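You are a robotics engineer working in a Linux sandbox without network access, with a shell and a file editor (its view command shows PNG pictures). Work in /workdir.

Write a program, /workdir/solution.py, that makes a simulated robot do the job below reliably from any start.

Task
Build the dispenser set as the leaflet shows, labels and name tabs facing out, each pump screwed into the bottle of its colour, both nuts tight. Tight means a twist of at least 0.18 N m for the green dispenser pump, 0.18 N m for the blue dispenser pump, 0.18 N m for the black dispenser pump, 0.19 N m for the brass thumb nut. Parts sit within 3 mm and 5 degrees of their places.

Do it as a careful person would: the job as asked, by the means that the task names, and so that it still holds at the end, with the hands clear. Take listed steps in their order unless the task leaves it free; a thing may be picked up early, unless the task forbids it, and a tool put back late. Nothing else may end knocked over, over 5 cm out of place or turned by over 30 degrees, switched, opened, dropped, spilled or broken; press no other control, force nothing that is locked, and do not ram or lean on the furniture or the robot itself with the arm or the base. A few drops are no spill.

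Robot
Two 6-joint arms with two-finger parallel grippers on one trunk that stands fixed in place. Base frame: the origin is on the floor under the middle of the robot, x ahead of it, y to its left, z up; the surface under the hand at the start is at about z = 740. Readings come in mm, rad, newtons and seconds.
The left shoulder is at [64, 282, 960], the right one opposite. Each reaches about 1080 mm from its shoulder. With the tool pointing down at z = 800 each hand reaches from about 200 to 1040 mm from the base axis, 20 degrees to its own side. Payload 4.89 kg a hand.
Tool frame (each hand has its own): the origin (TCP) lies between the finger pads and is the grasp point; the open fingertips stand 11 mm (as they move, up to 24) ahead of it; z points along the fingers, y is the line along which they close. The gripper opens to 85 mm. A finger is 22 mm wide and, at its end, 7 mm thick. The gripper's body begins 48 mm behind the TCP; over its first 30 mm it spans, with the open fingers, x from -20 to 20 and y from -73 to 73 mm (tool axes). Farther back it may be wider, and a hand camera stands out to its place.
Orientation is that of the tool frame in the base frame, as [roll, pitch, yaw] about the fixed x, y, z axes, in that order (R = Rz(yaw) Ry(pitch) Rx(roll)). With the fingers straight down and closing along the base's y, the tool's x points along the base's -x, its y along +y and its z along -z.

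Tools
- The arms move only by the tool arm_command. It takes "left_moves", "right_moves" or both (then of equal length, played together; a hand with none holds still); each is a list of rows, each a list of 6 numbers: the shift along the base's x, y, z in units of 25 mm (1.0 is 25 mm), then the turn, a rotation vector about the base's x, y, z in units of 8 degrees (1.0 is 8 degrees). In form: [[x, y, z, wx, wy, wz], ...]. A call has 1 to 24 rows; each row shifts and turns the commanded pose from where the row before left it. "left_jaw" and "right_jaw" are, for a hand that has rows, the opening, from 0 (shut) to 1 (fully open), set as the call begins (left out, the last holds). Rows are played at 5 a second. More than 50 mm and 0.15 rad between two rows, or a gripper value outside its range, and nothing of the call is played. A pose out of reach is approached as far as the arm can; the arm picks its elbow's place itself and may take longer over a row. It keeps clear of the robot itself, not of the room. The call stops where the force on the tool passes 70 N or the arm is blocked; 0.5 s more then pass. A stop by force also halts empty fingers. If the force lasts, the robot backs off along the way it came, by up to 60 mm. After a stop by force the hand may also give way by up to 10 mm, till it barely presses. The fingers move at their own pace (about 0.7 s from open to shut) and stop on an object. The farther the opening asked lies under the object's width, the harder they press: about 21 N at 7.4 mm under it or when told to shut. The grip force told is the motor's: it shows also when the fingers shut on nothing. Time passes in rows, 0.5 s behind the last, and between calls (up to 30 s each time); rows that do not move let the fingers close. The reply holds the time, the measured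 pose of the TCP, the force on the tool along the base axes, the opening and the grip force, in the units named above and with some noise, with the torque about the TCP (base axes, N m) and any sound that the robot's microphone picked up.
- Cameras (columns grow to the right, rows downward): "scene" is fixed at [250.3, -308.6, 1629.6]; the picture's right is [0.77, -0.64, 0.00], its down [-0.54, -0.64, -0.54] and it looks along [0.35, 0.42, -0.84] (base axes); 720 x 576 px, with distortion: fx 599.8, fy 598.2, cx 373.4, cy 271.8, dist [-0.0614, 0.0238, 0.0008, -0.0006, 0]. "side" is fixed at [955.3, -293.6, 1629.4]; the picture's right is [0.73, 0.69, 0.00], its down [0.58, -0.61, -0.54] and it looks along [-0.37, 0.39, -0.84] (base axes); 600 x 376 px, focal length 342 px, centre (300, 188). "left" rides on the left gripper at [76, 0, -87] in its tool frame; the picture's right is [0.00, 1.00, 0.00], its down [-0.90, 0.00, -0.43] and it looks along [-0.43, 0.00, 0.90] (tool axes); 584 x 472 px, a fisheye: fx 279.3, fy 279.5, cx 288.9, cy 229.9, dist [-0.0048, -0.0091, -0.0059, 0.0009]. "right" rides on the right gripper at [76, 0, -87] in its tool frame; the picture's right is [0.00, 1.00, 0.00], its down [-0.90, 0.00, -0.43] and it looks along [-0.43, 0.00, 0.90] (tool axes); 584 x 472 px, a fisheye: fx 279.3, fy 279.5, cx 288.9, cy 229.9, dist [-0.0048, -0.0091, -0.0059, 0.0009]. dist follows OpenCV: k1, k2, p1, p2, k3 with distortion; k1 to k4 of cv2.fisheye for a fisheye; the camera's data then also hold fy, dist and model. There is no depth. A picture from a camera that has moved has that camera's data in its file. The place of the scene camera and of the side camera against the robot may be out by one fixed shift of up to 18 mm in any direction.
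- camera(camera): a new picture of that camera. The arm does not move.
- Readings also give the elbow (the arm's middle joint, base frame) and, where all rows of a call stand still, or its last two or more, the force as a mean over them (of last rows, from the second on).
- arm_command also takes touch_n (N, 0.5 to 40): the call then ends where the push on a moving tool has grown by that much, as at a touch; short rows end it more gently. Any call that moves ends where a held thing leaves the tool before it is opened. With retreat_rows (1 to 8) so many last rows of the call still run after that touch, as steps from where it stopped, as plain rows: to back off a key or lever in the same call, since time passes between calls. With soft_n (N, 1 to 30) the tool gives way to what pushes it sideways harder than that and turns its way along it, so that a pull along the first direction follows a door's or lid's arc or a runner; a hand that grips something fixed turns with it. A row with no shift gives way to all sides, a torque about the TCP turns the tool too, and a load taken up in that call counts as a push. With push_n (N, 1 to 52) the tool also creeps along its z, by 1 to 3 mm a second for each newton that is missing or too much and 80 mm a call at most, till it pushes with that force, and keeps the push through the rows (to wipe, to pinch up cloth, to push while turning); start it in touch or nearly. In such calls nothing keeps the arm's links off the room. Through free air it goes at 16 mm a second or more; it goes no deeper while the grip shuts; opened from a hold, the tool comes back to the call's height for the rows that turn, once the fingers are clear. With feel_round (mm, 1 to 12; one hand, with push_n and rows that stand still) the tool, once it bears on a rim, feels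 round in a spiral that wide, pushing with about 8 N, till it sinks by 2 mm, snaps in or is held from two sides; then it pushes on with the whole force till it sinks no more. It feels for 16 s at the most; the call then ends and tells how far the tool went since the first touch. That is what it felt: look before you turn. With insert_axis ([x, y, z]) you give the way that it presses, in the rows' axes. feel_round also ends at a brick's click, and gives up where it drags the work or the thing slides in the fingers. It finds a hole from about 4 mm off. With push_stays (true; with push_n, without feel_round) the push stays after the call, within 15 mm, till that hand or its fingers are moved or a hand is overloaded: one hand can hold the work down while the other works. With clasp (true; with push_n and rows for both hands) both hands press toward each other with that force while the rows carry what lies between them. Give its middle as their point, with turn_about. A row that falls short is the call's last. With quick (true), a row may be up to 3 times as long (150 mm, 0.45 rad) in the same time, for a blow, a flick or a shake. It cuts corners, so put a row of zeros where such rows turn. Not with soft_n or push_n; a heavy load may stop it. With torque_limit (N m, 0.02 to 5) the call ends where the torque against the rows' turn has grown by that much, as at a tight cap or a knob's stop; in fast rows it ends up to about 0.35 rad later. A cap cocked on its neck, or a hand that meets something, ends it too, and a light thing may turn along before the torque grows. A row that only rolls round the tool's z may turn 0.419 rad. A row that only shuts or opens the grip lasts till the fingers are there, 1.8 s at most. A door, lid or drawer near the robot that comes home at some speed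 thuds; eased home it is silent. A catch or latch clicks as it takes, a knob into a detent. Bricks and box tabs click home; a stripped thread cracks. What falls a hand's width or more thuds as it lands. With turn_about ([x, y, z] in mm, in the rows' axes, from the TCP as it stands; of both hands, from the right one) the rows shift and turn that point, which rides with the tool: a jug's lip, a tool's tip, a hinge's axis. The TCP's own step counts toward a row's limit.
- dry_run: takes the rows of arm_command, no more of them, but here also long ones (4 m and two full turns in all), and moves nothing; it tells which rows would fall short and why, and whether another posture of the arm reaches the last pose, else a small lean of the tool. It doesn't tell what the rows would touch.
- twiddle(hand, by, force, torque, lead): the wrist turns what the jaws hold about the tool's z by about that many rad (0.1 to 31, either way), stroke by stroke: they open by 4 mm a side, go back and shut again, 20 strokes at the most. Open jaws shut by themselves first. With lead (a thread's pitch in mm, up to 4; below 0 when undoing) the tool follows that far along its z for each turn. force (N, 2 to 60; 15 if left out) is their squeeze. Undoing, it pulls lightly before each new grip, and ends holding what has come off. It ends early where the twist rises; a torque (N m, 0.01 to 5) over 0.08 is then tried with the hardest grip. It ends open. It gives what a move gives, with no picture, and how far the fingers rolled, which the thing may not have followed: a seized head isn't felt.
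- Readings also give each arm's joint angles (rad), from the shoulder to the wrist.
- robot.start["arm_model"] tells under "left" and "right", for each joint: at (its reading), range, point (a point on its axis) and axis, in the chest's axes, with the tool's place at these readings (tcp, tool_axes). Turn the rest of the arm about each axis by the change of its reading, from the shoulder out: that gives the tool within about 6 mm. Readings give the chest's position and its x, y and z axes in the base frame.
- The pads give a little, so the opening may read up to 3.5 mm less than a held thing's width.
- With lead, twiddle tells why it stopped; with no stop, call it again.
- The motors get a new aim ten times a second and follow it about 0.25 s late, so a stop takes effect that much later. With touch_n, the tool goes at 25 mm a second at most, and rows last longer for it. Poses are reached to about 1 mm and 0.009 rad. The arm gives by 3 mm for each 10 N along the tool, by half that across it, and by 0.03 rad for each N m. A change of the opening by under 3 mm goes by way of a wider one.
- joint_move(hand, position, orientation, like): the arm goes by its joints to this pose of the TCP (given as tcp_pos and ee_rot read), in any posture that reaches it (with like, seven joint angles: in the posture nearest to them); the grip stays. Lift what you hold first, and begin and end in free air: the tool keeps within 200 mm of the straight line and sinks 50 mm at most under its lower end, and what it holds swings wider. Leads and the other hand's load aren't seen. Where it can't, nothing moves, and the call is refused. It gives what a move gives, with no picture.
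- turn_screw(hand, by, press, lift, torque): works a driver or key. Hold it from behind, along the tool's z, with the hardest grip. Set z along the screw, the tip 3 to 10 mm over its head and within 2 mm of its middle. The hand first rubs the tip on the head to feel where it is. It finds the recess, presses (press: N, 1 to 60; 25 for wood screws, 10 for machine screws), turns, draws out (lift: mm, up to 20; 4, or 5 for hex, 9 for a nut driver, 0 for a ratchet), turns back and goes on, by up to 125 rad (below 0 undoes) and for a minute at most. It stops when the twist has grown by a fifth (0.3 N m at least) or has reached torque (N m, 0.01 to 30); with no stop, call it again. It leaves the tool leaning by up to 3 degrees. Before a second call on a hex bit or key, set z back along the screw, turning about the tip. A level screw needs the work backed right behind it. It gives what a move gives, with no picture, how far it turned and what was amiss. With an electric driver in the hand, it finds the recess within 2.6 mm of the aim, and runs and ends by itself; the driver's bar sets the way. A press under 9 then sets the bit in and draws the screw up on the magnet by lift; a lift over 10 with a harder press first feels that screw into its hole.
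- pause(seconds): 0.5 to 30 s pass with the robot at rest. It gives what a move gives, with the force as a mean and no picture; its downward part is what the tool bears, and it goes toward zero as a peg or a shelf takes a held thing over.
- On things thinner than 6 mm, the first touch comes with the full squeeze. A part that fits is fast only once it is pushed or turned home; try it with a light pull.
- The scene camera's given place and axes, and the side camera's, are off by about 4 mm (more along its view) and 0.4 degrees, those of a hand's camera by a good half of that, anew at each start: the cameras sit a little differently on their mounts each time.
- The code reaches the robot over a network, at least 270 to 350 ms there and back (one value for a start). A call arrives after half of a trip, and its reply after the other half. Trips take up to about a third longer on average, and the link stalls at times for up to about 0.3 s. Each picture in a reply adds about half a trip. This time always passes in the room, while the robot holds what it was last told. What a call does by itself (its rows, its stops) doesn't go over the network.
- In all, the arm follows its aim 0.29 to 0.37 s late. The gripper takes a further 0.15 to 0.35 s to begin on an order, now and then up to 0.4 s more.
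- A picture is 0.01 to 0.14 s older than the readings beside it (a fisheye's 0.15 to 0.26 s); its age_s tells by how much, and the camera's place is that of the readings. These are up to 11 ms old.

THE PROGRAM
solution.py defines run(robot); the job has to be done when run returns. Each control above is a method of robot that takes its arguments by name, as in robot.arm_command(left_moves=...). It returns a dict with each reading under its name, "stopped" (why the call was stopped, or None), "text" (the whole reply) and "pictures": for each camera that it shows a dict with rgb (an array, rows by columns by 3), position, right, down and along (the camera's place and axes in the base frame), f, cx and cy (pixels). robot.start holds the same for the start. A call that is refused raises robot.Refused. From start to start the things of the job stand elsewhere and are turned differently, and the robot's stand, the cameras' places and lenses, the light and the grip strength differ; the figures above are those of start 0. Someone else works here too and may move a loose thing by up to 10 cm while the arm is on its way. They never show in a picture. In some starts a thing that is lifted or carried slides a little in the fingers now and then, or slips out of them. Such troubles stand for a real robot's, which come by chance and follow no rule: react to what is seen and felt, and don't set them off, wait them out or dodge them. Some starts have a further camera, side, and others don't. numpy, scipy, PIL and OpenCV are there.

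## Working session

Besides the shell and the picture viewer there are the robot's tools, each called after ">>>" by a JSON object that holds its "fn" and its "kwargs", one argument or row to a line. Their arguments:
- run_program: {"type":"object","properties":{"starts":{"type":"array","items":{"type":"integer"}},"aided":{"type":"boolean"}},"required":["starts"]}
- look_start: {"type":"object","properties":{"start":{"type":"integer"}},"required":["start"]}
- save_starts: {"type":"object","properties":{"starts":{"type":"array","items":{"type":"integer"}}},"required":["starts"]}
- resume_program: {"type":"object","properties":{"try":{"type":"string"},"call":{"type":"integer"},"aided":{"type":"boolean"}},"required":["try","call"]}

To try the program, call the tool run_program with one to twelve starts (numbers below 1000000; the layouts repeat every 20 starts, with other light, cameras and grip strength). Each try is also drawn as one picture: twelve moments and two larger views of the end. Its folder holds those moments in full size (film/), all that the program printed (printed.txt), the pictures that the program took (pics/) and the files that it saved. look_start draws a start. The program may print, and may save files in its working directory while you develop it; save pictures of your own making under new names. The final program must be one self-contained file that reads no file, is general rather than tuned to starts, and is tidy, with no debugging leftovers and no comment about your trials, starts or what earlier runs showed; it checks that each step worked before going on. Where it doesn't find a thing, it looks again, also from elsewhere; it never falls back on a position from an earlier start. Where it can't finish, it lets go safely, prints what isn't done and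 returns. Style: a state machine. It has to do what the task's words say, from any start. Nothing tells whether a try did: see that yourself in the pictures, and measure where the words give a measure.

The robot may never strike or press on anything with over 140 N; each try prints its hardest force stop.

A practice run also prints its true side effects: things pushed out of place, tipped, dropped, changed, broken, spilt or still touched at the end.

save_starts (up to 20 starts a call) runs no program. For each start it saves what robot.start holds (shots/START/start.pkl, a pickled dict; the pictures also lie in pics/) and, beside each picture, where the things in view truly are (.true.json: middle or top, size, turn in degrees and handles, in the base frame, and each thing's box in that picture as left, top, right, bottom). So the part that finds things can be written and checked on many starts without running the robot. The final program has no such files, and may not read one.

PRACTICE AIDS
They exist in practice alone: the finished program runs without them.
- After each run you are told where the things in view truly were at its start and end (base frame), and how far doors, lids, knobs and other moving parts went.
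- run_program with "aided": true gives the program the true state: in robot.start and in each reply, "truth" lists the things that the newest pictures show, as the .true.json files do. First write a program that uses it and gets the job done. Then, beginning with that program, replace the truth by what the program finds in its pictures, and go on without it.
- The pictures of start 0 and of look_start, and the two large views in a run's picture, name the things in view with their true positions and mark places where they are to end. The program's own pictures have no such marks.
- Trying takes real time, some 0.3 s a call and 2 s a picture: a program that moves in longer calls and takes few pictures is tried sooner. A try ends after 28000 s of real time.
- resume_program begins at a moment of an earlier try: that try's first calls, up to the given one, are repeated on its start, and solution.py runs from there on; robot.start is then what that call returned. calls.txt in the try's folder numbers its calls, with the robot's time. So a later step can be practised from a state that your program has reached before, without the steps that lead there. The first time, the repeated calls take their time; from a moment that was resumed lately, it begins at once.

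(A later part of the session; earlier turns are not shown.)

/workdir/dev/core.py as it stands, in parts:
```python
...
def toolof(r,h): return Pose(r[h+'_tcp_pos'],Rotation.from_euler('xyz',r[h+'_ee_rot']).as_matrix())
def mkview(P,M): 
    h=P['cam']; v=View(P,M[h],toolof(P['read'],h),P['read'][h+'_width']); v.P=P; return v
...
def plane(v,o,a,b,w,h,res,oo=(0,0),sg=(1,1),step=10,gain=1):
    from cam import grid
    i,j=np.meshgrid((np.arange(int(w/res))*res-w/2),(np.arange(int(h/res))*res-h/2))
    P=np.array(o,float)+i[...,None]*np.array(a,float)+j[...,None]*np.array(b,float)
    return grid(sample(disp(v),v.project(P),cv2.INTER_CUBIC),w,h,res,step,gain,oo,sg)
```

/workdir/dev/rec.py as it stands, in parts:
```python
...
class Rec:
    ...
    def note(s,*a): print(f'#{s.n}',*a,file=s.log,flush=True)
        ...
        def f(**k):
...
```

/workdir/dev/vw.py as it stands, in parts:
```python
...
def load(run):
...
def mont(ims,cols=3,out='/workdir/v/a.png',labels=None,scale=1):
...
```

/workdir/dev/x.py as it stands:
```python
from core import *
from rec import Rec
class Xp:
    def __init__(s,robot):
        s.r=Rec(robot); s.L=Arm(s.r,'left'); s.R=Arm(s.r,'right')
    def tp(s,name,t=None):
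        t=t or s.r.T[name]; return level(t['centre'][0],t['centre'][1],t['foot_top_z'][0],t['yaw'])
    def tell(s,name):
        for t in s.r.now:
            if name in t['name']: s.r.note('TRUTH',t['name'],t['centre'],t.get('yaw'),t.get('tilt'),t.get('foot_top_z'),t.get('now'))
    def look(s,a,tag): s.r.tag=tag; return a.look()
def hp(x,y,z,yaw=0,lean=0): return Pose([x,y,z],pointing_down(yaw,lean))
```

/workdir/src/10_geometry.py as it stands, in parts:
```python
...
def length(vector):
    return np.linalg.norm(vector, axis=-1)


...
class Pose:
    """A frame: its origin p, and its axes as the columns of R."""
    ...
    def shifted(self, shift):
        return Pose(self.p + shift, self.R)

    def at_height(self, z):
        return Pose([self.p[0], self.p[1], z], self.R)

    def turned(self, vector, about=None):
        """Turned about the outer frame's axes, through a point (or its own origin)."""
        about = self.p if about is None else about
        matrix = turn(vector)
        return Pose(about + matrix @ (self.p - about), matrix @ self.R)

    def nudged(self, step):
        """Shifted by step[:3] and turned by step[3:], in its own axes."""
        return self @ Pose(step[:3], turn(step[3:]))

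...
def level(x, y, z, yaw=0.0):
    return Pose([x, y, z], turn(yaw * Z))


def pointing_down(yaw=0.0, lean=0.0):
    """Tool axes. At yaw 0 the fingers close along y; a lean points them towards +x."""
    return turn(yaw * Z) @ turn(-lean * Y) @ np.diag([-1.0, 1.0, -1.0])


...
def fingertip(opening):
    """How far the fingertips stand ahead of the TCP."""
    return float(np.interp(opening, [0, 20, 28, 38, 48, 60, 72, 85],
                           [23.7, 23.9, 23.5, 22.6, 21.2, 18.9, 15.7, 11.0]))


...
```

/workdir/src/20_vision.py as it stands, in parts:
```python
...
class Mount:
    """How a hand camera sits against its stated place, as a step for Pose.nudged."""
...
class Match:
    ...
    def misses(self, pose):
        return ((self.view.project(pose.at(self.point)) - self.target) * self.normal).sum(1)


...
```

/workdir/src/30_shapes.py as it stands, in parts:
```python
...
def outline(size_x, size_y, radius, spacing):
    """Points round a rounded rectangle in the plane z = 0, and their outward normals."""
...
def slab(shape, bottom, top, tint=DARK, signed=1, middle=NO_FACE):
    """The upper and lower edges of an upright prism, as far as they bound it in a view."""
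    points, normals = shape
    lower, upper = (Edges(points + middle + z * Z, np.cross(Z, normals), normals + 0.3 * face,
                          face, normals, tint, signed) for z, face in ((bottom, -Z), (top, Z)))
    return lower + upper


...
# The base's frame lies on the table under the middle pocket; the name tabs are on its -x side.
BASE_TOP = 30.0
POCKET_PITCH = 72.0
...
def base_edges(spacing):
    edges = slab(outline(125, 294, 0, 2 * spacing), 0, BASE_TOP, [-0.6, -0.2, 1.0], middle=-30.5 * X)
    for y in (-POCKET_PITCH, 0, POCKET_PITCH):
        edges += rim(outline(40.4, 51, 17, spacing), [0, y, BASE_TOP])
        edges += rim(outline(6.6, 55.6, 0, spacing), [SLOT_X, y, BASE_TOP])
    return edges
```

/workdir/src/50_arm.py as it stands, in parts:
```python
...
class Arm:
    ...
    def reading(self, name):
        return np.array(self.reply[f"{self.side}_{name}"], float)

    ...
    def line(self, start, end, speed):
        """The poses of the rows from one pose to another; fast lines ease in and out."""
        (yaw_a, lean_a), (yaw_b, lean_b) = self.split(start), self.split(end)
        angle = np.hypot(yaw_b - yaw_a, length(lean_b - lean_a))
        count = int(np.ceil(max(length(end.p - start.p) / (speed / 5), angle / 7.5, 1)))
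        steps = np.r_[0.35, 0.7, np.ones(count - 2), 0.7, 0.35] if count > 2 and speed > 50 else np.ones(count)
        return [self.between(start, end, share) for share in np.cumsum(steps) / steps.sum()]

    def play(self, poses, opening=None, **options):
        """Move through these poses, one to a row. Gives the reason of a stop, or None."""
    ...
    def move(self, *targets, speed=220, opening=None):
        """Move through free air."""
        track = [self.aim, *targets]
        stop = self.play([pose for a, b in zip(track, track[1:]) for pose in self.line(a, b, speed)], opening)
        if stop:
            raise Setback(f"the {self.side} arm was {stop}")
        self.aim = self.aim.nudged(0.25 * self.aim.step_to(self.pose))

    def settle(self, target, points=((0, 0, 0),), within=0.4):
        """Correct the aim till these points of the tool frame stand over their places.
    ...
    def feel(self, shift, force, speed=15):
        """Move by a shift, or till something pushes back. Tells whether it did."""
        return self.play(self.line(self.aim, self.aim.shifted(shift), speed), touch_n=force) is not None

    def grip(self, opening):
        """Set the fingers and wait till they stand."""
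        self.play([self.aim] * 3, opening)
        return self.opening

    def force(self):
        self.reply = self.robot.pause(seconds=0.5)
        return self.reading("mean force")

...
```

View /workdir/v/a.png

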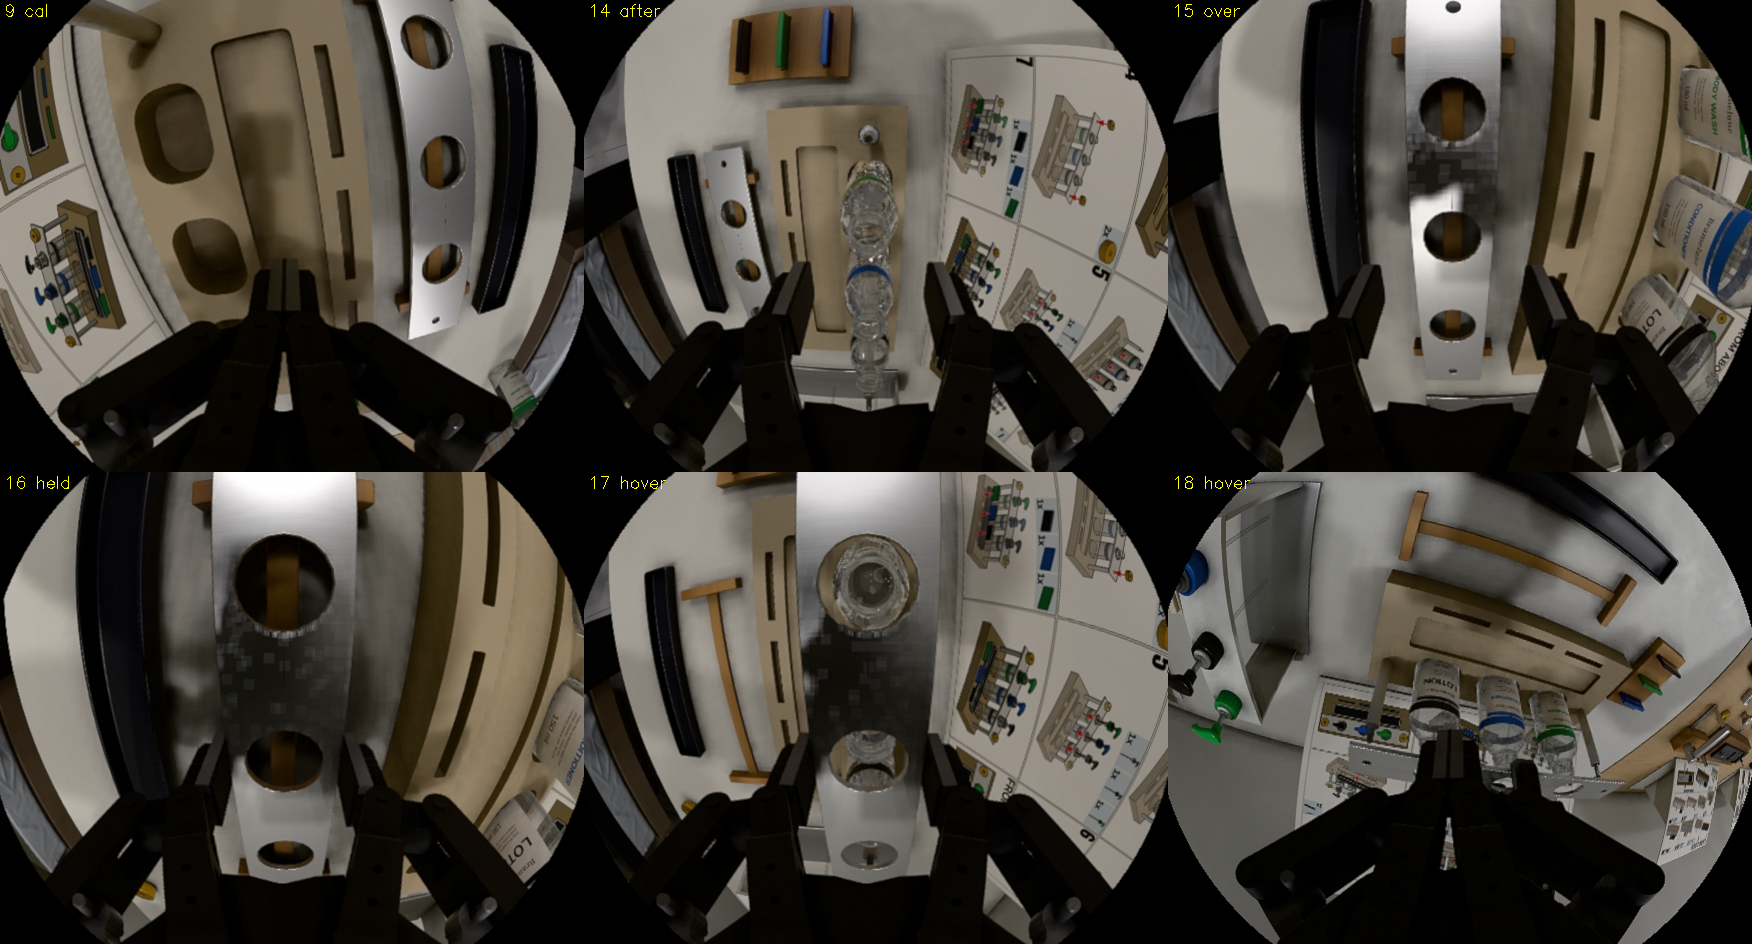

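```bash
cd /workdir/dev; cat > t8.py <<'E'
from core import *
from scipy.optimize import least_squares
S=load('006'); M={'left':Mount(),'right':Mount()}; V=[mkview(P,M) for P in S[:12]]
B=level(786,0,740)
def model(d):
    e=slab(outline(124,292,0,6),0,32,[-0.6,-0.2,1.0],middle=-30.5*X); 
    e.point+= np.c_[np.where(e.other_face[:,0]>.5,d[0],0)+np.where(e.other_face[:,0]<-.5,d[1],0),e.other_face[:,1]*d[2],0*e.point[:,0]]
    for k in(-1,0,1):
        p=rim(outline(40,51,17,2),[0,k*(72+d[3]),32]); n=p.out; a=np.degrees(np.arctan2(abs(n[:,1]),abs(n[:,0])))
        p.point+=n*np.interp(a,[0,15,30,45,60,75,90],d[4:11])[:,None]; e+=p
        p=rim(outline(6.2,55.2,0,3),[-78.5+d[11],k*(72+d[3]),32]); p.point+=p.out*[d[12],d[13],0]; e+=p
    p=rim(outline(38,222,5,4),[-47.5+d[14],0,32]); p.point+=p.out*[d[15],d[16],0]; e+=p
    return e
E=model(np.zeros(17)); f=Fit(E,B,V,[10,10,10,0,0,5],(10,8,6,4,3,2,2),list(M.values()))
ids=[np.array([np.argmin(length(E.point-p)) for p in m.point]) for m in f.matches]
def res(x):
    M['left'].error=x[:6]; M['right'].error=x[6:12]; P=level(786+x[12],x[13],740+x[14],x[15]); e=model(x[16:33])
    for v in V:
        k=np.zeros(5) if len(x)==33 else x[33:38]
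        v.focal=np.array([279.3,279.5])+k[:2]; v.centre=np.array([288.9,229.9])+k[2:4]; v.dist[0]=-0.0048+k[4]*.01
    for m,i in zip(f.matches,ids): m.point=e.point[i]
    return np.concatenate([m.misses(P) for m in f.matches])
for n in(38,33):
    r=least_squares(res,np.zeros(n),loss='cauchy',f_scale=.3); x=r.x
    print(x[:6],x[6:12],x[12:16],'\n',x[16:33],x[33:],np.median(abs(r.fun)))
res(x)
ims=[]
for i in (0,6):
    T=toolof(S[i]['read'],S[i]['cam']); ims.append(plane(V[i],T.at([0,0,23.7]),T.R[:,1],-T.R[:,0],40,60,.1,sg=(1,-1),step=5,gain=2))
v=mkview(S[18],M); ims.append(plane(v,[795,-275,885],[0,-1,0],[0,0,-1],100,100,.167,oo=(0,145),sg=(-1,-1),gain=1.5))
mont(ims,3)
E
python3 t8.py; cd ..; cat > solution.py <<'E'
import sys; sys.path.insert(0,'/workdir/dev')
from x import *
def run(robot):
    robot.start.setdefault('arm_model',pickle.load(open('/workdir/shots/6/start.pkl','rb'))['arm_model'])
    x=Xp(robot); L,R=x.L,x.R
    B=level(785.5,0,740)
    def tw(a,**k):
        a.reply=x.r.twiddle(hand=a.side,**k); a.aim=a.pose
    R.move(hp(500,-250,1000))
    name='locking bar'; G=Pose([0,0,2+fingertip(48)-9],pointing_down(0)); T=B@level(0,0,133,-90)
    L.move(T@G,speed=25); L.settle(T@G,G.inv().at([[128,0,0],[-128,0,0]])); x.tell(name)
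    L.feel(-30*Z,5); x.tell(name); L.feel(-20*Z,10); x.tell(name); x.look(L,'bar on'); L.grip(64); L.move(L.aim.at_height(950)); x.look(L,'bar after'); x.tell(name)
    L.move(hp(500,350,1050))
    name='brass thumb nut'; G=Pose([0,0,fingertip(27)+3],pointing_down(0)); P=level(527,-278,740)
    R.move((P@G).shifted(40*Z),opening=42); x.look(R,'over'); R.feel(-40*Z,5,25); R.settle(P@G); R.grip(0); x.look(R,'held')
    T=B@level(0,-128,134,40)
    R.move(R.aim.at_height(1000),(T@G).at_height(1000),(T@G).shifted(10*Z)); x.look(R,'hover'); R.move(T@G,speed=25); R.settle(T@G); x.tell(name)
    R.feel(-20*Z,4); x.tell(name); x.look(R,'on')
    R.move(R.aim.shifted(-1.5*Z))
    for i in range(6):
        R.play(R.line(R.aim,R.aim.turned(-30*Z),20)+[],torque_limit=.3); x.tell(name)
    R.grip(36); R.move(R.aim.turned(140*Z)); x.tell(name)
    for i in range(4):
        t=time.time(); tw(R,by=31,lead=1.0,torque=0.28); x.tell(name); x.r.note(R.reply['text'][-400:],R.reply['time_s'],time.time()-t)
        if R.reply['stopped']: break
    R.move(R.aim.shifted(50*Z)); x.look(R,'after'); x.tell(name)
E
```

```text
[ 1.18  0.02  3.76 -0.08  0.21 -0.04] [ 3.2  -1.19 -2.77 -0.23 -0.07  0.17] [-0.94 -0.14  0.07 -0.04] 
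 [ 0.53  0.91  0.05 -0.01 -0.14 -0.09  0.05  0.08  0.04 -0.16 -0.26  0.5   0.04 -0.03  0.47 -0.09 -0.19] [ 0.25  0.12 -0.45 -0.27 -0.38] 0.1438989480120907
[ 1.2   0.09  3.58 -0.13  0.3  -0.03] [ 3.19 -1.12 -2.93 -0.29  0.03  0.17] [-0.97 -0.14  0.2  -0.04] 
 [ 0.49  0.99 -0.14 -0.02 -0.15 -0.09  0.06  0.07  0.03 -0.17 -0.27  0.53  0.04 -0.05  0.49 -0.09 -0.28] [] 0.1446245065645218
```

View /workdir/v/a.png

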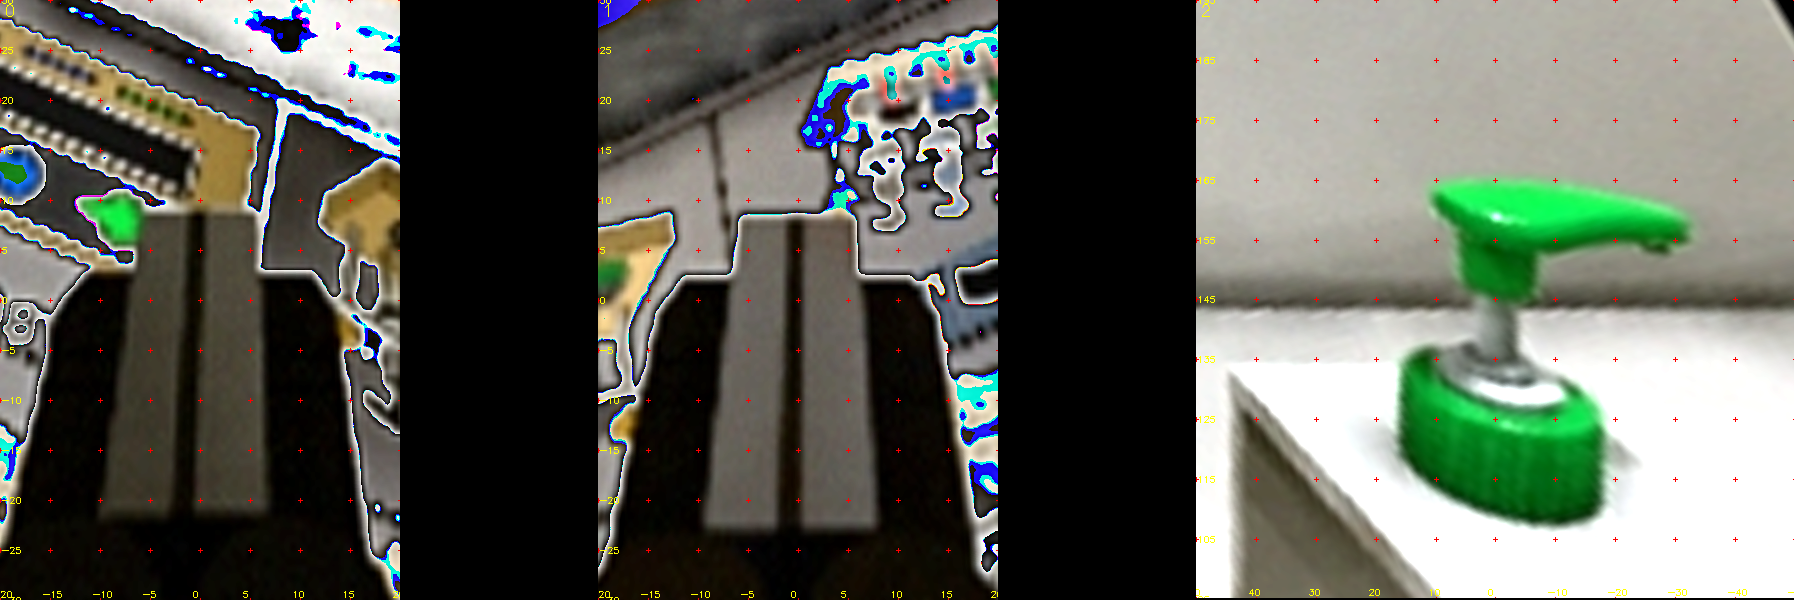

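>>> {"fn": "resume_program", "kwargs": {
  "try": "006_start26",
  "call": 109,
  "aided": true
}}

```text
start 26: the program ran to its end; ended at 478 s after 43 calls; force stops 0; side effects: none; picture: runs/007_start26/film.png
truly, at the start (base frame, mm): body wash bottle middle [485.0, 267.0, 804.0], turned -1.0 degrees; green name tab middle [707.0, 212.0, 759.0], turned -92.0 degrees; conditioner bottle middle [818.0, 329.0, 804.0], turned 86.0 degrees; blue name tab middle [747.0, 210.0, 759.0], turned -92.0 degrees; lotion bottle middle [712.0, 301.0, 804.0], turned -90.0 degrees; black name tab middle [667.0, 213.0, 759.0], turned -92.0 degrees; locking bar middle [641.0, -31.0, 756.0], turned -87.0 degrees; drip trough middle [568.0, 1.0, 748.0], turned -91.0 degrees; green dispenser pump middle [795.0, -275.0, 811.0], turned -90.0 degrees; blue dispenser pump middle [655.0, -275.0, 811.0], turned -90.0 degrees; black dispenser pump middle [725.0, -275.0, 811.0], turned -90.0 degrees; brass thumb nut middle [527.0, -278.0, 747.0], turned 128.0 degrees; brass thumb nut middle [508.0, -219.0, 747.0], turned 134.0 degrees; blue dispenser pump head middle [655.0, -280.0, 896.0], slid to -0.0 (shut 0.0, open 11.0); black dispenser pump head middle [725.0, -280.0, 896.0], slid to -0.0 (shut 0.0, open 11.0); green dispenser pump head middle [795.0, -280.0, 896.0], slid to -0.0 (shut 0.0, open 11.0)
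truly, at the end (base frame, mm): body wash bottle middle [785.0, 72.0, 810.0], turned -90.0 degrees; green name tab middle [707.0, 212.0, 759.0], turned -92.0 degrees; conditioner bottle middle [785.0, 0.0, 810.0], turned -88.0 degrees; blue name tab middle [747.0, 210.0, 759.0], turned -92.0 degrees; lotion bottle middle [785.0, -72.0, 810.0], turned -90.0 degrees; black name tab middle [667.0, 213.0, 759.0], turned -92.0 degrees; locking bar middle [786.0, 0.0, 856.0], turned -90.0 degrees; drip trough middle [568.0, 1.0, 748.0], turned -91.0 degrees; green dispenser pump middle [795.0, -275.0, 811.0], turned -90.0 degrees; blue dispenser pump middle [655.0, -275.0, 811.0], turned -90.0 degrees; black dispenser pump middle [725.0, -275.0, 811.0], turned -90.0 degrees; brass thumb nut middle [785.0, -128.0, 865.0], turned -42.0 degrees; brass thumb nut middle [508.0, -219.0, 747.0], turned 134.0 degrees; green dispenser pump head middle [795.0, -280.0, 896.0], slid to -0.0 (shut 0.0, open 11.0); black dispenser pump head middle [725.0, -280.0, 896.0], slid to -0.0 (shut 0.0, open 11.0); blue dispenser pump head middle [655.0, -280.0, 896.0], slid to -0.0 (shut 0.0, open 11.0)
truly, parts that move: blue dispenser pump head slides from 0 (shut) to 11 (open) mm: -0 at the start, -0 to -0 on the way, -0 at the end; black dispenser pump head slides from 0 (shut) to 11 (open) mm: -0 at the start, -0 to -0 on the way, -0 at the end; green dispenser pump head slides from 0 (shut) to 11 (open) mm: -0 at the start, -0 to -0 on the way, -0 at the end
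```

```bash
cd /workdir; ls runs; grep -v "508.0, -219" runs/007*/log.txt | sed 's/the force on the tool changed by.*//; s/  */ /g' | cut -c1-420
```

```text
002_start6
003_start6
004_start6
005_start6
006_start26
007_start26
#1 arm r 8 [499.3, -249.6, 1000.5] [3.14, -0.003, 3.14] w 0.0 g 19.3 F [-0.9, -0.4, 0.8] T [-0.01, 0.01, -0.02] 
#2 arm l 3 [786.2, -1.2, 887.4] [3.14, 0.002, 1.566] w 48.0 g 25.6 F [0.0, 0.2, -1.2] T [0.0, 0.0, -0.01] 
#3 arm l 3 [785.4, 0.1, 887.7] [3.14, 0.002, 1.566] w 48.0 g 25.7 F [0.0, 0.2, -1.5] T [0.0, 0.01, 0.01] 
#4 arm l 3 [785.5, 0.1, 887.3] [-3.138, 0.0, 1.571] w 48.0 g 26.0 F [0.5, -0.6, -0.6] T [-0.01, -0.02, 0.01] 
#4 TRUTH locking bar [786.0, 0.0, 875.0] -90.0 0 [872.0, 877.0] None
#5 arm l 10 {'touch_n': 5} [785.8, -0.1, 868.4] [-3.138, 0.0, 1.571] w 48.0 g 25.9 F [-1.2, 0.5, 0.5] T [-0.06, -0.02, -0.02] stopped in row 9 (left hand): 
#5 TRUTH locking bar [786.0, 0.0, 856.0] -90.0 0 [854.0, 858.0] None
#6 arm l 7 {'touch_n': 10} [785.8, -0.2, 868.4] [-3.138, 0.002, 1.571] w 48.0 g 25.6 F [-0.1, -0.1, 1.0] T [0.0, 0.0, 0.02] stopped in row 4 (left hand): 
#6 TRUTH locking bar [786.0, 0.0, 856.0] -90.0 0 [854.0, 858.0] None
#8 shot 0 left bar on
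#9 arm l 3 {'left_jaw': 0.75} [785.7, -0.2, 868.4] [-3.138, 0.002, 1.571] w 64.0 g 0.1 F [-0.1, -0.07, 0.08] T [0.02, 0.02, 0.0] 
#10 arm l 2 [786.1, 0.8, 949.1] [-3.138, 0.004, 1.571] w 64.0 g 0.0 F [-0.7, -0.4, -0.7] T [0.0, -0.02, 0.0] 
#12 shot 1 left bar after
#12 TRUTH locking bar [786.0, 0.0, 856.0] -90.0 0 [854.0, 858.0] None
#13 arm l 14 [499.9, 349.7, 1050.0] [3.141, -0.005, -3.14] w 64.0 g 0.0 F [0.4, 0.4, -0.3] T [0.02, 0.0, -0.03] 
#14 arm r 7 {'right_jaw': 0.49} [526.1, -277.1, 806.4] [3.138, -0.001, 3.14] w 41.9 g 0.0 F [0.7, 0.4, -0.1] T [0.0, 0.01, 0.01] 
#16 shot 2 right over
#17 arm r 8 {'touch_n': 5} [526.5, -277.6, 766.4] [3.14, -0.001, 3.14] w 41.9 g 0.0 F [0.4, -0.1, 0.1] T [-0.01, 0.0, 0.02] 
#18 arm r 3 [526.7, -277.9, 766.5] [3.14, -0.001, 3.14] w 41.9 g 0.1 F [-0.3, -0.8, -1.1] T [0.02, 0.04, -0.02] 
#19 arm r 3 {'right_jaw': 0.0} [526.6, -277.9, 766.4] [3.14, -0.001, 3.14] w 27.0 g 25.9 F [0.07, 0.02, -0.03] T [0.0, 0.03, 0.03] 
#21 shot 3 right held
#22 arm r 22 [785.1, -127.9, 910.9] [3.141, -0.002, -2.443] w 27.0 g 25.7 F [-0.2, 0.7, 0.1] T [-0.02, -0.02, 0.02] 
#24 shot 4 right hover
#25 arm r 3 [785.2, -127.8, 900.3] [3.141, -0.003, -2.443] w 27.0 g 26.0 F [-0.5, -0.4, -0.8] T [0.0, -0.01, 0.0] 
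#25 TRUTH brass thumb nut [786.0, -127.0, 881.0] 168.0 1 [874.0, 888.0] None
#26 arm r 7 {'touch_n': 4} [785.0, -128.2, 896.3] [3.141, -0.003, -2.443] w 27.0 g 26.2 F [0.7, 0.4, -0.7] T [-0.01, 0.0, 0.03] stopped in row 4 (right hand): 
#26 TRUTH brass thumb nut [786.0, -128.0, 877.0] 168.0 1 [870.0, 884.0] None
#28 shot 5 right on
#29 arm r 1 [785.1, -128.3, 895.2] [3.141, -0.003, -2.443] w 27.0 g 26.2 F [-1.1, 0.2, -1.6] T [-0.04, 0.04, 0.01] 
#30 arm r 4 {'torque_limit': 0.3} [785.0, -128.3, 894.4] [-3.14, -0.003, -2.969] w 27.0 g 25.6 F [-0.5, 0.0, 0.2] T [0.01, -0.05, -0.02] 
#30 TRUTH brass thumb nut [786.0, -128.0, 875.0] 138.0 1 [868.0, 882.0] None
#31 arm r 4 {'torque_limit': 0.3} [784.9, -128.3, 894.9] [-3.14, -0.003, 2.798] w 27.0 g 25.7 F [-0.6, -0.5, 0.0] T [0.0, 0.02, -0.03] 
#31 TRUTH brass thumb nut [786.0, -128.0, 876.0] 108.0 1 [868.0, 883.0] None
#32 arm r 4 {'torque_limit': 0.3} [785.0, -128.2, 895.1] [-3.14, -0.002, 2.271] w 27.0 g 25.7 F [-0.4, -0.6, 0.8] T [-0.01, 0.0, -0.02] 
#32 TRUTH brass thumb nut [785.0, -129.0, 876.0] 78.0 1 [869.0, 883.0] None
#33 arm r 4 {'torque_limit': 0.3} [785.0, -128.1, 894.9] [3.141, 0.0, 1.747] w 27.0 g 26.1 F [0.8, 0.0, 0.0] T [0.05, 0.0, 0.0] 
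#33 TRUTH brass thumb nut [785.0, -129.0, 876.0] 48.0 1 [868.0, 883.0] None
#34 arm r 4 {'torque_limit': 0.3} [784.9, -127.7, 894.3] [-3.141, -0.002, 1.222] w 27.0 g 25.5 F [0.0, 0.6, -0.5] T [-0.02, 0.03, -0.01] 
#34 TRUTH brass thumb nut [785.0, -129.0, 875.0] 18.0 1 [868.0, 882.0] None
#35 arm r 4 {'torque_limit': 0.3} [785.0, -127.7, 894.8] [-3.14, -0.002, 0.702] w 27.0 g 25.6 F [0.0, -0.3, -0.3] T [0.01, 0.01, 0.0] 
#35 TRUTH brass thumb nut [784.0, -128.0, 875.0] -12.0 1 [868.0, 883.0] None
#36 arm r 3 {'right_jaw': 0.42} [785.0, -127.7, 894.8] [-3.14, -0.002, 0.695] w 35.7 g 0.1 F [0.11, 0.0, -0.08] T [0.03, 0.0, 0.01] 
#37 arm r 21 [784.9, -128.1, 894.8] [3.14, -0.002, 3.14] w 36.0 g 0.1 F [-0.1, 0.2, 0.9] T [0.03, 0.01, -0.01] 
#37 TRUTH brass thumb nut [785.0, -128.0, 871.0] -15.0 0 [864.0, 878.0] None
#38 twi r 0 {'hand': 'right', 'by': 31, 'lead': 1.0, 'torque': 0.28} [785.0, -127.7, 892.5] [3.126, 0.003, 0.705] w 40.2 g 0.1 F [0.15, -0.08, 0.09] T [0.04, 0.0, 0.0] {'fingers rolled': 18.151, 'strokes': 7}
#38 TRUTH brass thumb nut [785.0, -128.0, 868.0] 25.0 0 [861.0, 875.0] None
#38 , 0.003, 0.705]
right_wrist_force: [0.6, 0.1, 0.4]
right_mean force: [0.15, -0.08, 0.09]
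right_ft_torque: [0.04, 0.0, 0.0]
right_width: 40.2
right_grip_force: 0.1
right_joint angles: [0.216, 0.782, 0.0, 1.122, 1.906, 1.587, 2.653]
right_elbow: [351.4, -346.6, 1263.7]
chest position: [0.1, -0.1, 959.9]
chest axes: [[1.0, 0.0, 0.0], [0.0, 1.0, 0.0], [0.0, 0.0, 1.0]]
fingers rolled: 18.151
strokes: 7 374.2 44.70117974281311
#39 twi r 0 {'hand': 'right', 'by': 31, 'lead': 1.0, 'torque': 0.28} [784.9, -128.3, 889.6] [3.14, 0.007, 0.712] w 39.1 g 0.0 F [-0.14, 0.34, 0.02] T [-0.01, 0.03, 0.02] {'fingers rolled': 15.708, 'strokes': 6}
#39 TRUTH brass thumb nut [785.0, -128.0, 866.0] -161.0 0 [859.0, 873.0] None
#39 .007, 0.712]
right_wrist_force: [0.0, 0.2, 0.4]
right_mean force: [-0.14, 0.34, 0.02]
right_ft_torque: [-0.01, 0.03, 0.02]
right_width: 39.1
right_grip_force: 0.0
right_joint angles: [0.211, 0.787, 0.0, 1.117, 1.897, 1.576, 2.641]
right_elbow: [350.0, -350.0, 1259.8]
chest position: [0.1, -0.1, 959.9]
chest axes: [[1.0, 0.0, 0.0], [0.0, 1.0, 0.0], [0.0, 0.0, 1.0]]
fingers rolled: 15.708
strokes: 6 438.0 50.54641914367676
#40 twi r 0 {'hand': 'right', 'by': 31, 'lead': 1.0, 'torque': 0.28} [785.0, -128.0, 888.8] [-3.135, -0.002, -2.709] w 38.4 g 0.1 F [-0.19, 0.14, 0.1] T [0.01, 0.03, -0.02] the twist at the wrist rose to the torque asked for {'fingers rolled': 4.171, 'strokes': 4}
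#40 TRUTH brass thumb nut [785.0, -128.0, 865.0] -42.0 0 [858.0, 872.0] None
#40 force: [-0.19, 0.14, 0.1]
right_ft_torque: [0.01, 0.03, -0.02]
right_width: 38.4
right_grip_force: 0.1
right_joint angles: [0.213, 0.785, 0.0, 1.122, 1.908, 1.578, -0.22]
right_elbow: [352.9, -347.8, 1261.8]
chest position: [0.1, -0.1, 959.9]
chest axes: [[1.0, 0.0, 0.0], [0.0, 1.0, 0.0], [0.0, 0.0, 1.0]]
fingers rolled: 4.171
strokes: 4
stopped: the twist at the wrist rose to the torque asked for 475.0 28.318681955337524
#41 arm r 2 [784.9, -127.9, 938.4] [-3.135, -0.002, -2.709] w 38.4 g 0.0 F [-0.6, 0.2, 0.4] T [0.0, -0.02, 0.02] 
#43 shot 6 right after
#43 TRUTH brass thumb nut [785.0, -128.0, 865.0] -42.0 0 [858.0, 872.0] None
```

```bash
cd /workdir; python3 - <<'E'
s=open('src/30_shapes.py').read()
s=s.replace("BASE_TOP = 30.0","BASE_TOP = 32.0").replace("-47.5","-47.0").replace("-79.0","-78.0").replace("125, 294","123.8, 291.8").replace("-30.5 * X","-30 * X").replace("40.4, 51, 17","39.7, 50.6, 16.3").replace("6.6, 55.6","6.2, 55.2")
open('src/30_shapes.py','w').write(s)
s=open('dev/cam.py').read().replace("im*gain","im*float(gain)"); open('dev/cam.py','w').write(s)
E
cat > solution.py <<'E'
import sys; sys.path.insert(0,'/workdir/dev')
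from x import *
def run(robot):
    robot.start.setdefault('arm_model',pickle.load(open('/workdir/shots/6/start.pkl','rb'))['arm_model'])
    x=Xp(robot); L,R=x.L,x.R
    B=level(785.0,0,740)
    R.move(hp(500,-250,1000))
    name='locking bar'; G=Pose([0,0,2+fingertip(48)-9],pointing_down(0)); T=B@level(0,0,133,-90)
    L.move(T@G,speed=25); L.settle(T@G,G.inv().at([[128,0,0],[-128,0,0]]))
    L.feel(-30*Z,8); x.tell(name); L.grip(64); L.move(L.aim.at_height(950),hp(500,350,1050))
    def roll(a,ang,step=20,pitch=0,**k):
        n=int(np.ceil(abs(ang)/step)); return a.play([a.aim.turned(ang*(i+1)/n*Z).shifted(pitch*ang/360*(i+1)/n*Z) for i in range(n)],**k)
    name='black dispenser pump'; G=Pose([0,0,fingertip(28)+6],pointing_down(0)); P=level(725,-275,855,-90)
    R.move((P@G).shifted(70*Z),opening=40); x.look(R,'over'); R.feel(-70*Z,5,25); R.settle(P@G); x.look(R,'around'); R.grip(0); x.look(R,'held')
    T=B@level(0,-72,134,150)
    R.move(R.aim.shifted(135*Z),(T@G).shifted(118*Z)); x.look(R,'hover'); L.move(hp(700,30,930,-50,45)); x.look(L,'hover'); x.tell(name)
    R.feel(-112*Z,4,25); R.settle(T@G); x.look(L,'low'); R.feel(-25*Z,4); x.look(L,'on'); x.tell(name); L.move(hp(500,350,1050))
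    R.move(R.aim.shifted(-1.5*Z)); R.force(); x.tell(name)
    done=False
    for s in range(6):
        for i in range(3):
            stop=roll(R,-60,10,3,torque_limit=.1); x.tell(name)
            if stop: done=True; break
        if done: break
        R.grip(40); x.tell(name); a=R.aim; R.move(a.shifted(52*Z)); roll(R,180,23); R.feel(-52*Z,5,25); R.grip(0); x.tell(name)
    for i in range(14):
        R.play([R.aim.turned(-3*Z)]*3); x.tell(name)
        if abs(R.reading('ft_torque')[2])>.42: break
    R.grip(40); R.move(R.aim.shifted(60*Z)); x.look(R,'after'); x.tell(name)
    name='green dispenser pump'; G=Pose([0,0,8],pointing_down(180,22)).nudged([0,0,-20,0,0,0]); P=level(795,-275,855,-90)
    R.move(R.aim.at_height(1000),(P@G).at_height(1000),(P@G).shifted(70*Z),opening=40); x.look(R,'over'); R.feel(-70*Z,5,25); R.settle(P@G); R.grip(0); x.look(R,'held'); x.tell(name)
    T=B@level(0,72,134,-150)
    R.move(R.aim.shifted(135*Z),(T@G).shifted([-80,-250,118]),(T@G).shifted([-80,0,118]),(T@G).shifted(118*Z)); x.look(R,'hover'); x.tell(name)
    R.feel(-112*Z,4,25); R.settle(T@G); R.feel(-25*Z,6); x.tell(name); R.grip(40); x.tell(name); R.move(R.aim.shifted(60*Z)); x.look(R,'after'); x.tell(name)
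    R.move(hp(500,-350,1050))
    name='drip trough'; P=level(568,1,740,-91); G=Pose([-109,0,9],pointing_down(90,18)).nudged([0,0,-23,0,0,0])
    L.move((P@G).at_height(950),(P@G).shifted(40*Z),opening=22); x.look(L,'over'); L.feel(-40*Z,5,25); L.settle(P@G); L.grip(0); x.look(L,'held'); x.tell(name)
    T=B@level(-47,0,38,-90)
    L.move(L.aim.shifted(55*Z)); x.look(L,'up'); x.tell(name); L.move((T@G).shifted([-25,0,17])); x.look(L,'hover'); R.move(hp(660,-90,830,0,25),opening=85); x.look(R,'hover'); x.tell(name)
    L.move(T@G,speed=25); L.settle(T@G,G.inv().at([[110,0,0],[-110,0,0]])); x.look(L,'low'); x.look(R,'low'); x.tell(name); L.feel(-20*Z,5); x.tell(name); L.grip(16); L.move(L.aim.shifted([0,0,15]),L.aim.shifted([-60,0,60])); x.look(R,'after'); x.tell(name)
    for name,P,y in (('black name tab',level(667,213,745,-92),0),('green name tab',level(707,212,745,-92),72)):
        G=Pose([0,0,20],pointing_down(90,15)).nudged([0,0,-fingertip(54)+9,0,0,0])
        L.move(hp(620,200,900,0,15),(P@G).shifted(40*Z),opening=68); x.look(L,'over'); L.feel(-40*Z,5,25); L.settle(P@G); L.grip(0); x.look(L,'held'); x.tell(name)
        T=B@level(-78,y,35,-90)
        L.move(L.aim.shifted(60*Z),(T@G).shifted([-40,212-y,30]),(T@G).shifted([-40,0,30]),(T@G).shifted(8*Z)); L.move(T@G,speed=25); L.settle(T@G,[G.inv().p]); x.look(L,'hover'); x.look(R,'hover'); x.tell(name)
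        L.feel(-25*Z,5); x.tell(name); L.feel(-25*Z,12); x.tell(name); L.grip(64); L.move(L.aim.shifted([-10,0,40])); x.look(L,'after'); x.tell(name)
E
```

```text
(no output)
```

>>> {"fn": "resume_program", "kwargs": {
  "try": "006_start26",
  "call": 109,
  "aided": true
}}

```text
start 26: the program crashed; ended at 492 s after 131 calls; force stops 1, the hardest at 70 N; side effects: disp lotion tab is still touched; picture: runs/008_start26/film.png
truly, at the start (base frame, mm): body wash bottle middle [485.0, 267.0, 804.0], turned -1.0 degrees; green name tab middle [707.0, 212.0, 759.0], turned -92.0 degrees; conditioner bottle middle [818.0, 329.0, 804.0], turned 86.0 degrees; blue name tab middle [747.0, 210.0, 759.0], turned -92.0 degrees; lotion bottle middle [712.0, 301.0, 804.0], turned -90.0 degrees; black name tab middle [667.0, 213.0, 759.0], turned -92.0 degrees; locking bar middle [641.0, -31.0, 756.0], turned -87.0 degrees; drip trough middle [568.0, 1.0, 748.0], turned -91.0 degrees; green dispenser pump middle [795.0, -275.0, 811.0], turned -90.0 degrees; blue dispenser pump middle [655.0, -275.0, 811.0], turned -90.0 degrees; black dispenser pump middle [725.0, -275.0, 811.0], turned -90.0 degrees; brass thumb nut middle [527.0, -278.0, 747.0], turned 128.0 degrees; brass thumb nut middle [508.0, -219.0, 747.0], turned 134.0 degrees; blue dispenser pump head middle [655.0, -280.0, 896.0], slid to -0.0 (shut 0.0, open 11.0); black dispenser pump head middle [725.0, -280.0, 896.0], slid to -0.0 (shut 0.0, open 11.0); green dispenser pump head middle [795.0, -280.0, 896.0], slid to -0.0 (shut 0.0, open 11.0)
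truly, at the end (base frame, mm): body wash bottle middle [785.0, 73.0, 810.0], turned -90.0 degrees; green name tab middle [707.0, 212.0, 759.0], turned -92.0 degrees; conditioner bottle middle [785.0, 0.0, 810.0], turned -88.0 degrees; blue name tab middle [747.0, 211.0, 759.0], turned -92.0 degrees; lotion bottle middle [785.0, -72.0, 810.0], turned -112.0 degrees; black name tab middle [692.0, 11.0, 809.0], turned -96.0 degrees; locking bar middle [786.0, 0.0, 856.0], turned -90.0 degrees; drip trough middle [738.0, 0.0, 774.0], turned -90.0 degrees; green dispenser pump middle [785.0, 73.0, 822.0], turned -150.0 degrees; blue dispenser pump middle [655.0, -275.0, 811.0], turned -90.0 degrees; black dispenser pump middle [785.0, -72.0, 817.0], turned -52.0 degrees; brass thumb nut middle [527.0, -278.0, 747.0], turned 128.0 degrees; brass thumb nut middle [508.0, -219.0, 747.0], turned 134.0 degrees; dispenser stand middle [755.0, 0.0, 805.0], turned -90.0 degrees; bar rest middle [641.0, -31.0, 747.0], turned -87.0 degrees; green dispenser pump head middle [780.0, 70.0, 907.0], slid to -0.0 (shut 0.0, open 11.0)
truly, parts that move: blue dispenser pump head slides from 0 (shut) to 11 (open) mm: -0 at the start, -0 to -0 on the way, -0 at the end; black dispenser pump head slides from 0 (shut) to 11 (open) mm: -0 at the start, -0 to -0 on the way, -0 at the end; green dispenser pump head slides from 0 (shut) to 11 (open) mm: -0 at the start, -0 to -0 on the way, -0 at the end
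Traceback (most recent call last):
  File "solution.py", line 45, in run
    L.move(L.aim.shifted(60*Z),(T@G).shifted([-40,212-y,30]),(T@G).shifted([-40,0,30]),(T@G).shifted(8*Z)); L.move(T@G,speed=25); L.settle(T@G,[G.inv().p]); x.look(L,'hover'); x.look(R,'hover'); x.tell(name)
    ~~~~~~^^^^^^^^^^^^^^^^^^^^^^^^^^^^^^^^^^^^^^^^^^^^^^^^^^^^^^^^^^^^^^^^^^^^^^^^^^^^^^^^^^^^^^^^^^^^^^^^
  File "/workdir/src/50_arm.py", line 89, in move
    raise Setback(f"the {self.side} arm was {stop}")
core.Setback: the left arm was stopped in row 12 (left hand): the force on the tool passed its limit at 70 N (the readings are from after the stop) (hand on the other arm); the commanded pose is now the measured one
```

```bash
cd /workdir; cat > dev/lg <<'E'
#!/bin/bash
cat /workdir/runs/$1*/log.txt | grep -v "pump head" | sed -E "s/the force on the tool changed by.*//; s/  */ /g; s/stopped in row ([0-9]+) \([a-z ]*\):/STOP\1/; s/dispenser //; s/ None$//; s/'//g; s/, /,/g; s/\.0([],])/\1/g"
E
chmod +x dev/lg; dev/lg 008 | grep -E "TRUTH|STOP|jaw: 0.0|arm r 3 \[78" | sed -E 's/\] \[[-0-9.]*,[-0-9.]*,/] [/' | cut -c1-150 | uniq -f1
```

```text
#5 arm l 10 {touch_n: 8} [785.7,-0,868.5] [1.571] w 48.0 g 25.5 F [0,0.1,0.4] T [-0.18,0.03,-0.06] STOP10 
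#5 TRUTH locking bar [786,0,856] -90.0 0 [854,858]
#16 arm r 3 {right_jaw: 0.0} [725,-275.2,884.8] [1.571] w 27.8 g 25.2 F [-0.02,0.08,0.08] T [0.01,-0.01,-0.01] 
#25 TRUTH black pump [788,-74,952] 150.0 2 [887,1017]
#27 arm r 3 [785.6,-72.2,910.2] [-0.524] w 27.8 g 25.8 F [0.1,0.1,0.4] T [0.02,0,-0.02] 
#28 arm r 3 [785.5,-72.1,910.2] [-0.524] w 27.8 g 26.0 F [-1.2,-0.6,-0.4] T [0.02,0.02,0] 
#31 arm r 9 {touch_n: 4} [784.5,-71.7,893.5] [-0.524] w 27.8 g 25.9 F [-0.3,-0.6,0.8] T [0.03,0.02,-0.04] STOP8 
#33 TRUTH black pump [785,-72,822] 150.0 1 [758,887]
#37 TRUTH black pump [785,-72,822] 90.0 0 [757,886]
#38 TRUTH black pump [785,-72,821] 30.0 0 [757,886]
#39 TRUTH black pump [785,-72,821] -30.0 0 [756,885]
#44 arm r 3 {right_jaw: 0.0} [784.3,-72.7,890.9] [-0.52] w 28.0 g 25.6 F [-0.06,-0.1,0.13] T [0,0,0.01] 
#44 TRUTH black pump [785,-73,821] -30.0 0 [756,885]
#45 TRUTH black pump [785,-73,820] -90.0 0 [756,885]
#46 TRUTH black pump [785,-72,820] -150.0 0 [755,884]
#47 TRUTH black pump [785,-72,819] 150.0 0 [755,884]
#52 arm r 3 {right_jaw: 0.0} [785.3,-72.5,888.8] [-0.525] w 28.0 g 25.5 F [0.14,-0.04,0.15] T [-0.03,-0.02,-0.02] 
#52 TRUTH black pump [785,-72,819] 150.0 0 [755,884]
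#53 TRUTH black pump [785,-72,819] 91.0 0 [754,883]
#54 TRUTH black pump [785,-72,818] 31.0 0 [754,883]
#55 TRUTH black pump [785,-73,818] -29.0 0 [753,882]
#60 arm r 3 {right_jaw: 0.0} [784.6,-72.3,887.4] [-0.52] w 27.9 g 25.9 F [-0.02,0.25,0.01] T [0.02,0.03,0.01] 
#60 TRUTH black pump [785,-72,818] -29.0 0 [753,882]
#61 arm r 6 {torque_limit: 0.1} [784.7,-72.3,887.3] [-0.625] w 27.9 g 25.8 F [0.1,0.6,-0.2] T [0,-0.03,0] STOP3 the torque grew by the amount asked; t
#61 TRUTH black pump [785,-72,817] -35.0 0 [753,882]
#62 arm r 3 [784.6,-72.2,887.3] [-0.676] w 27.9 g 25.8 F [-0.06,-0.09,0.09] T [-0.01,0,0.01] 
#62 TRUTH black pump [785,-72,817] -38.0 0 [753,882]
#63 arm r 3 [784.6,-72.2,887.3] [-0.729] w 27.9 g 25.8 F [-0.03,0.04,-0.1] T [0.01,-0.01,0] 
#63 TRUTH black pump [785,-72,817] -41.0 0 [753,882]
#64 arm r 3 [784.6,-72.2,887.3] [-0.775] w 27.9 g 25.9 F [0.17,-0.14,0.07] T [0.01,0.01,0.2] 
#64 TRUTH black pump [785,-72,817] -44.0 0 [753,882]
#65 arm r 3 [784.6,-72.2,887.3] [-0.824] w 27.9 g 26.4 F [0.06,-0.19,0.02] T [-0.02,-0.01,0.24] 
#65 TRUTH black pump [785,-72,817] -47.0 0 [753,882]
#66 arm r 3 [784.6,-72.1,887.3] [-0.878] w 27.9 g 26.1 F [-0.19,0.04,-0.09] T [0.03,-0.01,0.29] 
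#66 TRUTH black pump [785,-72,817] -50.0 0 [753,882]
#67 arm r 3 [784.6,-72.1,887.2] [-0.927] w 27.9 g 26.1 F [0.23,-0.06,0.05] T [0,0,0.32] 
#67 TRUTH black pump [785,-72,817] -52.0 0 [753,882]
#68 arm r 3 [784.7,-72.1,887.2] [-0.981] w 27.9 g 25.8 F [0.44,-0.13,0.03] T [-0.02,0,0.32] 
#68 TRUTH black pump [785,-72,817] -55.0 0 [753,882]
#69 arm r 3 [784.7,-72.1,887.2] [-1.028] w 28.5 g 26.6 F [0.59,-0.48,0.1] T [-0.01,-0.02,0.5] 
#69 TRUTH black pump [785,-72,817] -57.0 0 [753,882]
#73 TRUTH black pump [785,-72,817] -54.0 0 [753,882]
#80 arm r 3 {right_jaw: 0.0} [794.7,-282.6,882] [-1.564] w 27.9 g 26.0 F [0.07,-0.06,0.24] T [0,-0.03,0] 
#82 TRUTH green pump [795,-275,811] -90.0 0 [747,876]
#86 TRUTH green pump [784,72,947] -150.0 0 [882,1012]
#88 arm r 9 {touch_n: 6} [778.4,68.2,892.9] [-2.62] w 27.9 g 26.1 F [0.3,0,0.7] T [-0.02,-0.03,0.01] STOP8 
#88 TRUTH green pump [785,72,822] -150.0 0 [758,887]
#89 TRUTH green pump [785,73,822] -150.0 0 [758,887]
#99 arm l 3 {left_jaw: 0.0} [563,110.5,771.5] [3.124] w 2.9 g 21.3 F [0.05,-0.03,-0.11] T [0.01,0.01,-0.02] 
#101 TRUTH drip trough [568,2,748] -91.0 0 [740,756]
#104 TRUTH drip trough [568,2,800] -91.0 1 [790,811]
#110 TRUTH drip trough [714,1,800] -89.0 2 [789,811]
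#117 TRUTH drip trough [739,1,783] -90.0 1 [772,794]
#118 arm l 7 {touch_n: 5} [731.1,108.8,798.1] [-3.138] w 2.8 g 20.9 F [-0.1,-0.9,1] T [-0.01,0.02,0.03] STOP6 
#118 TRUTH drip trough [738,0,774] -90.0 0 [766,783]
#122 TRUTH drip trough [738,0,774] -90.0 0 [766,782]
#128 arm l 3 {left_jaw: 0.0} [664.3,213.4,776.6] [3.102] w 54.0 g 25.3 F [0.05,-0.28,1.62] T [-0.08,0.02,-0.03] 
#130 TRUTH black name tab [667,213,759] -92.0 0 [745,773]
#131 arm l 12 [688.5,12.2,826.8] [3.074] w 54.0 g 26.0 F [0.5,5.8,3.4] T [-0.38,0.03,-0.14] STOP12 the force on the tool passed its limit at 70 N (the
```

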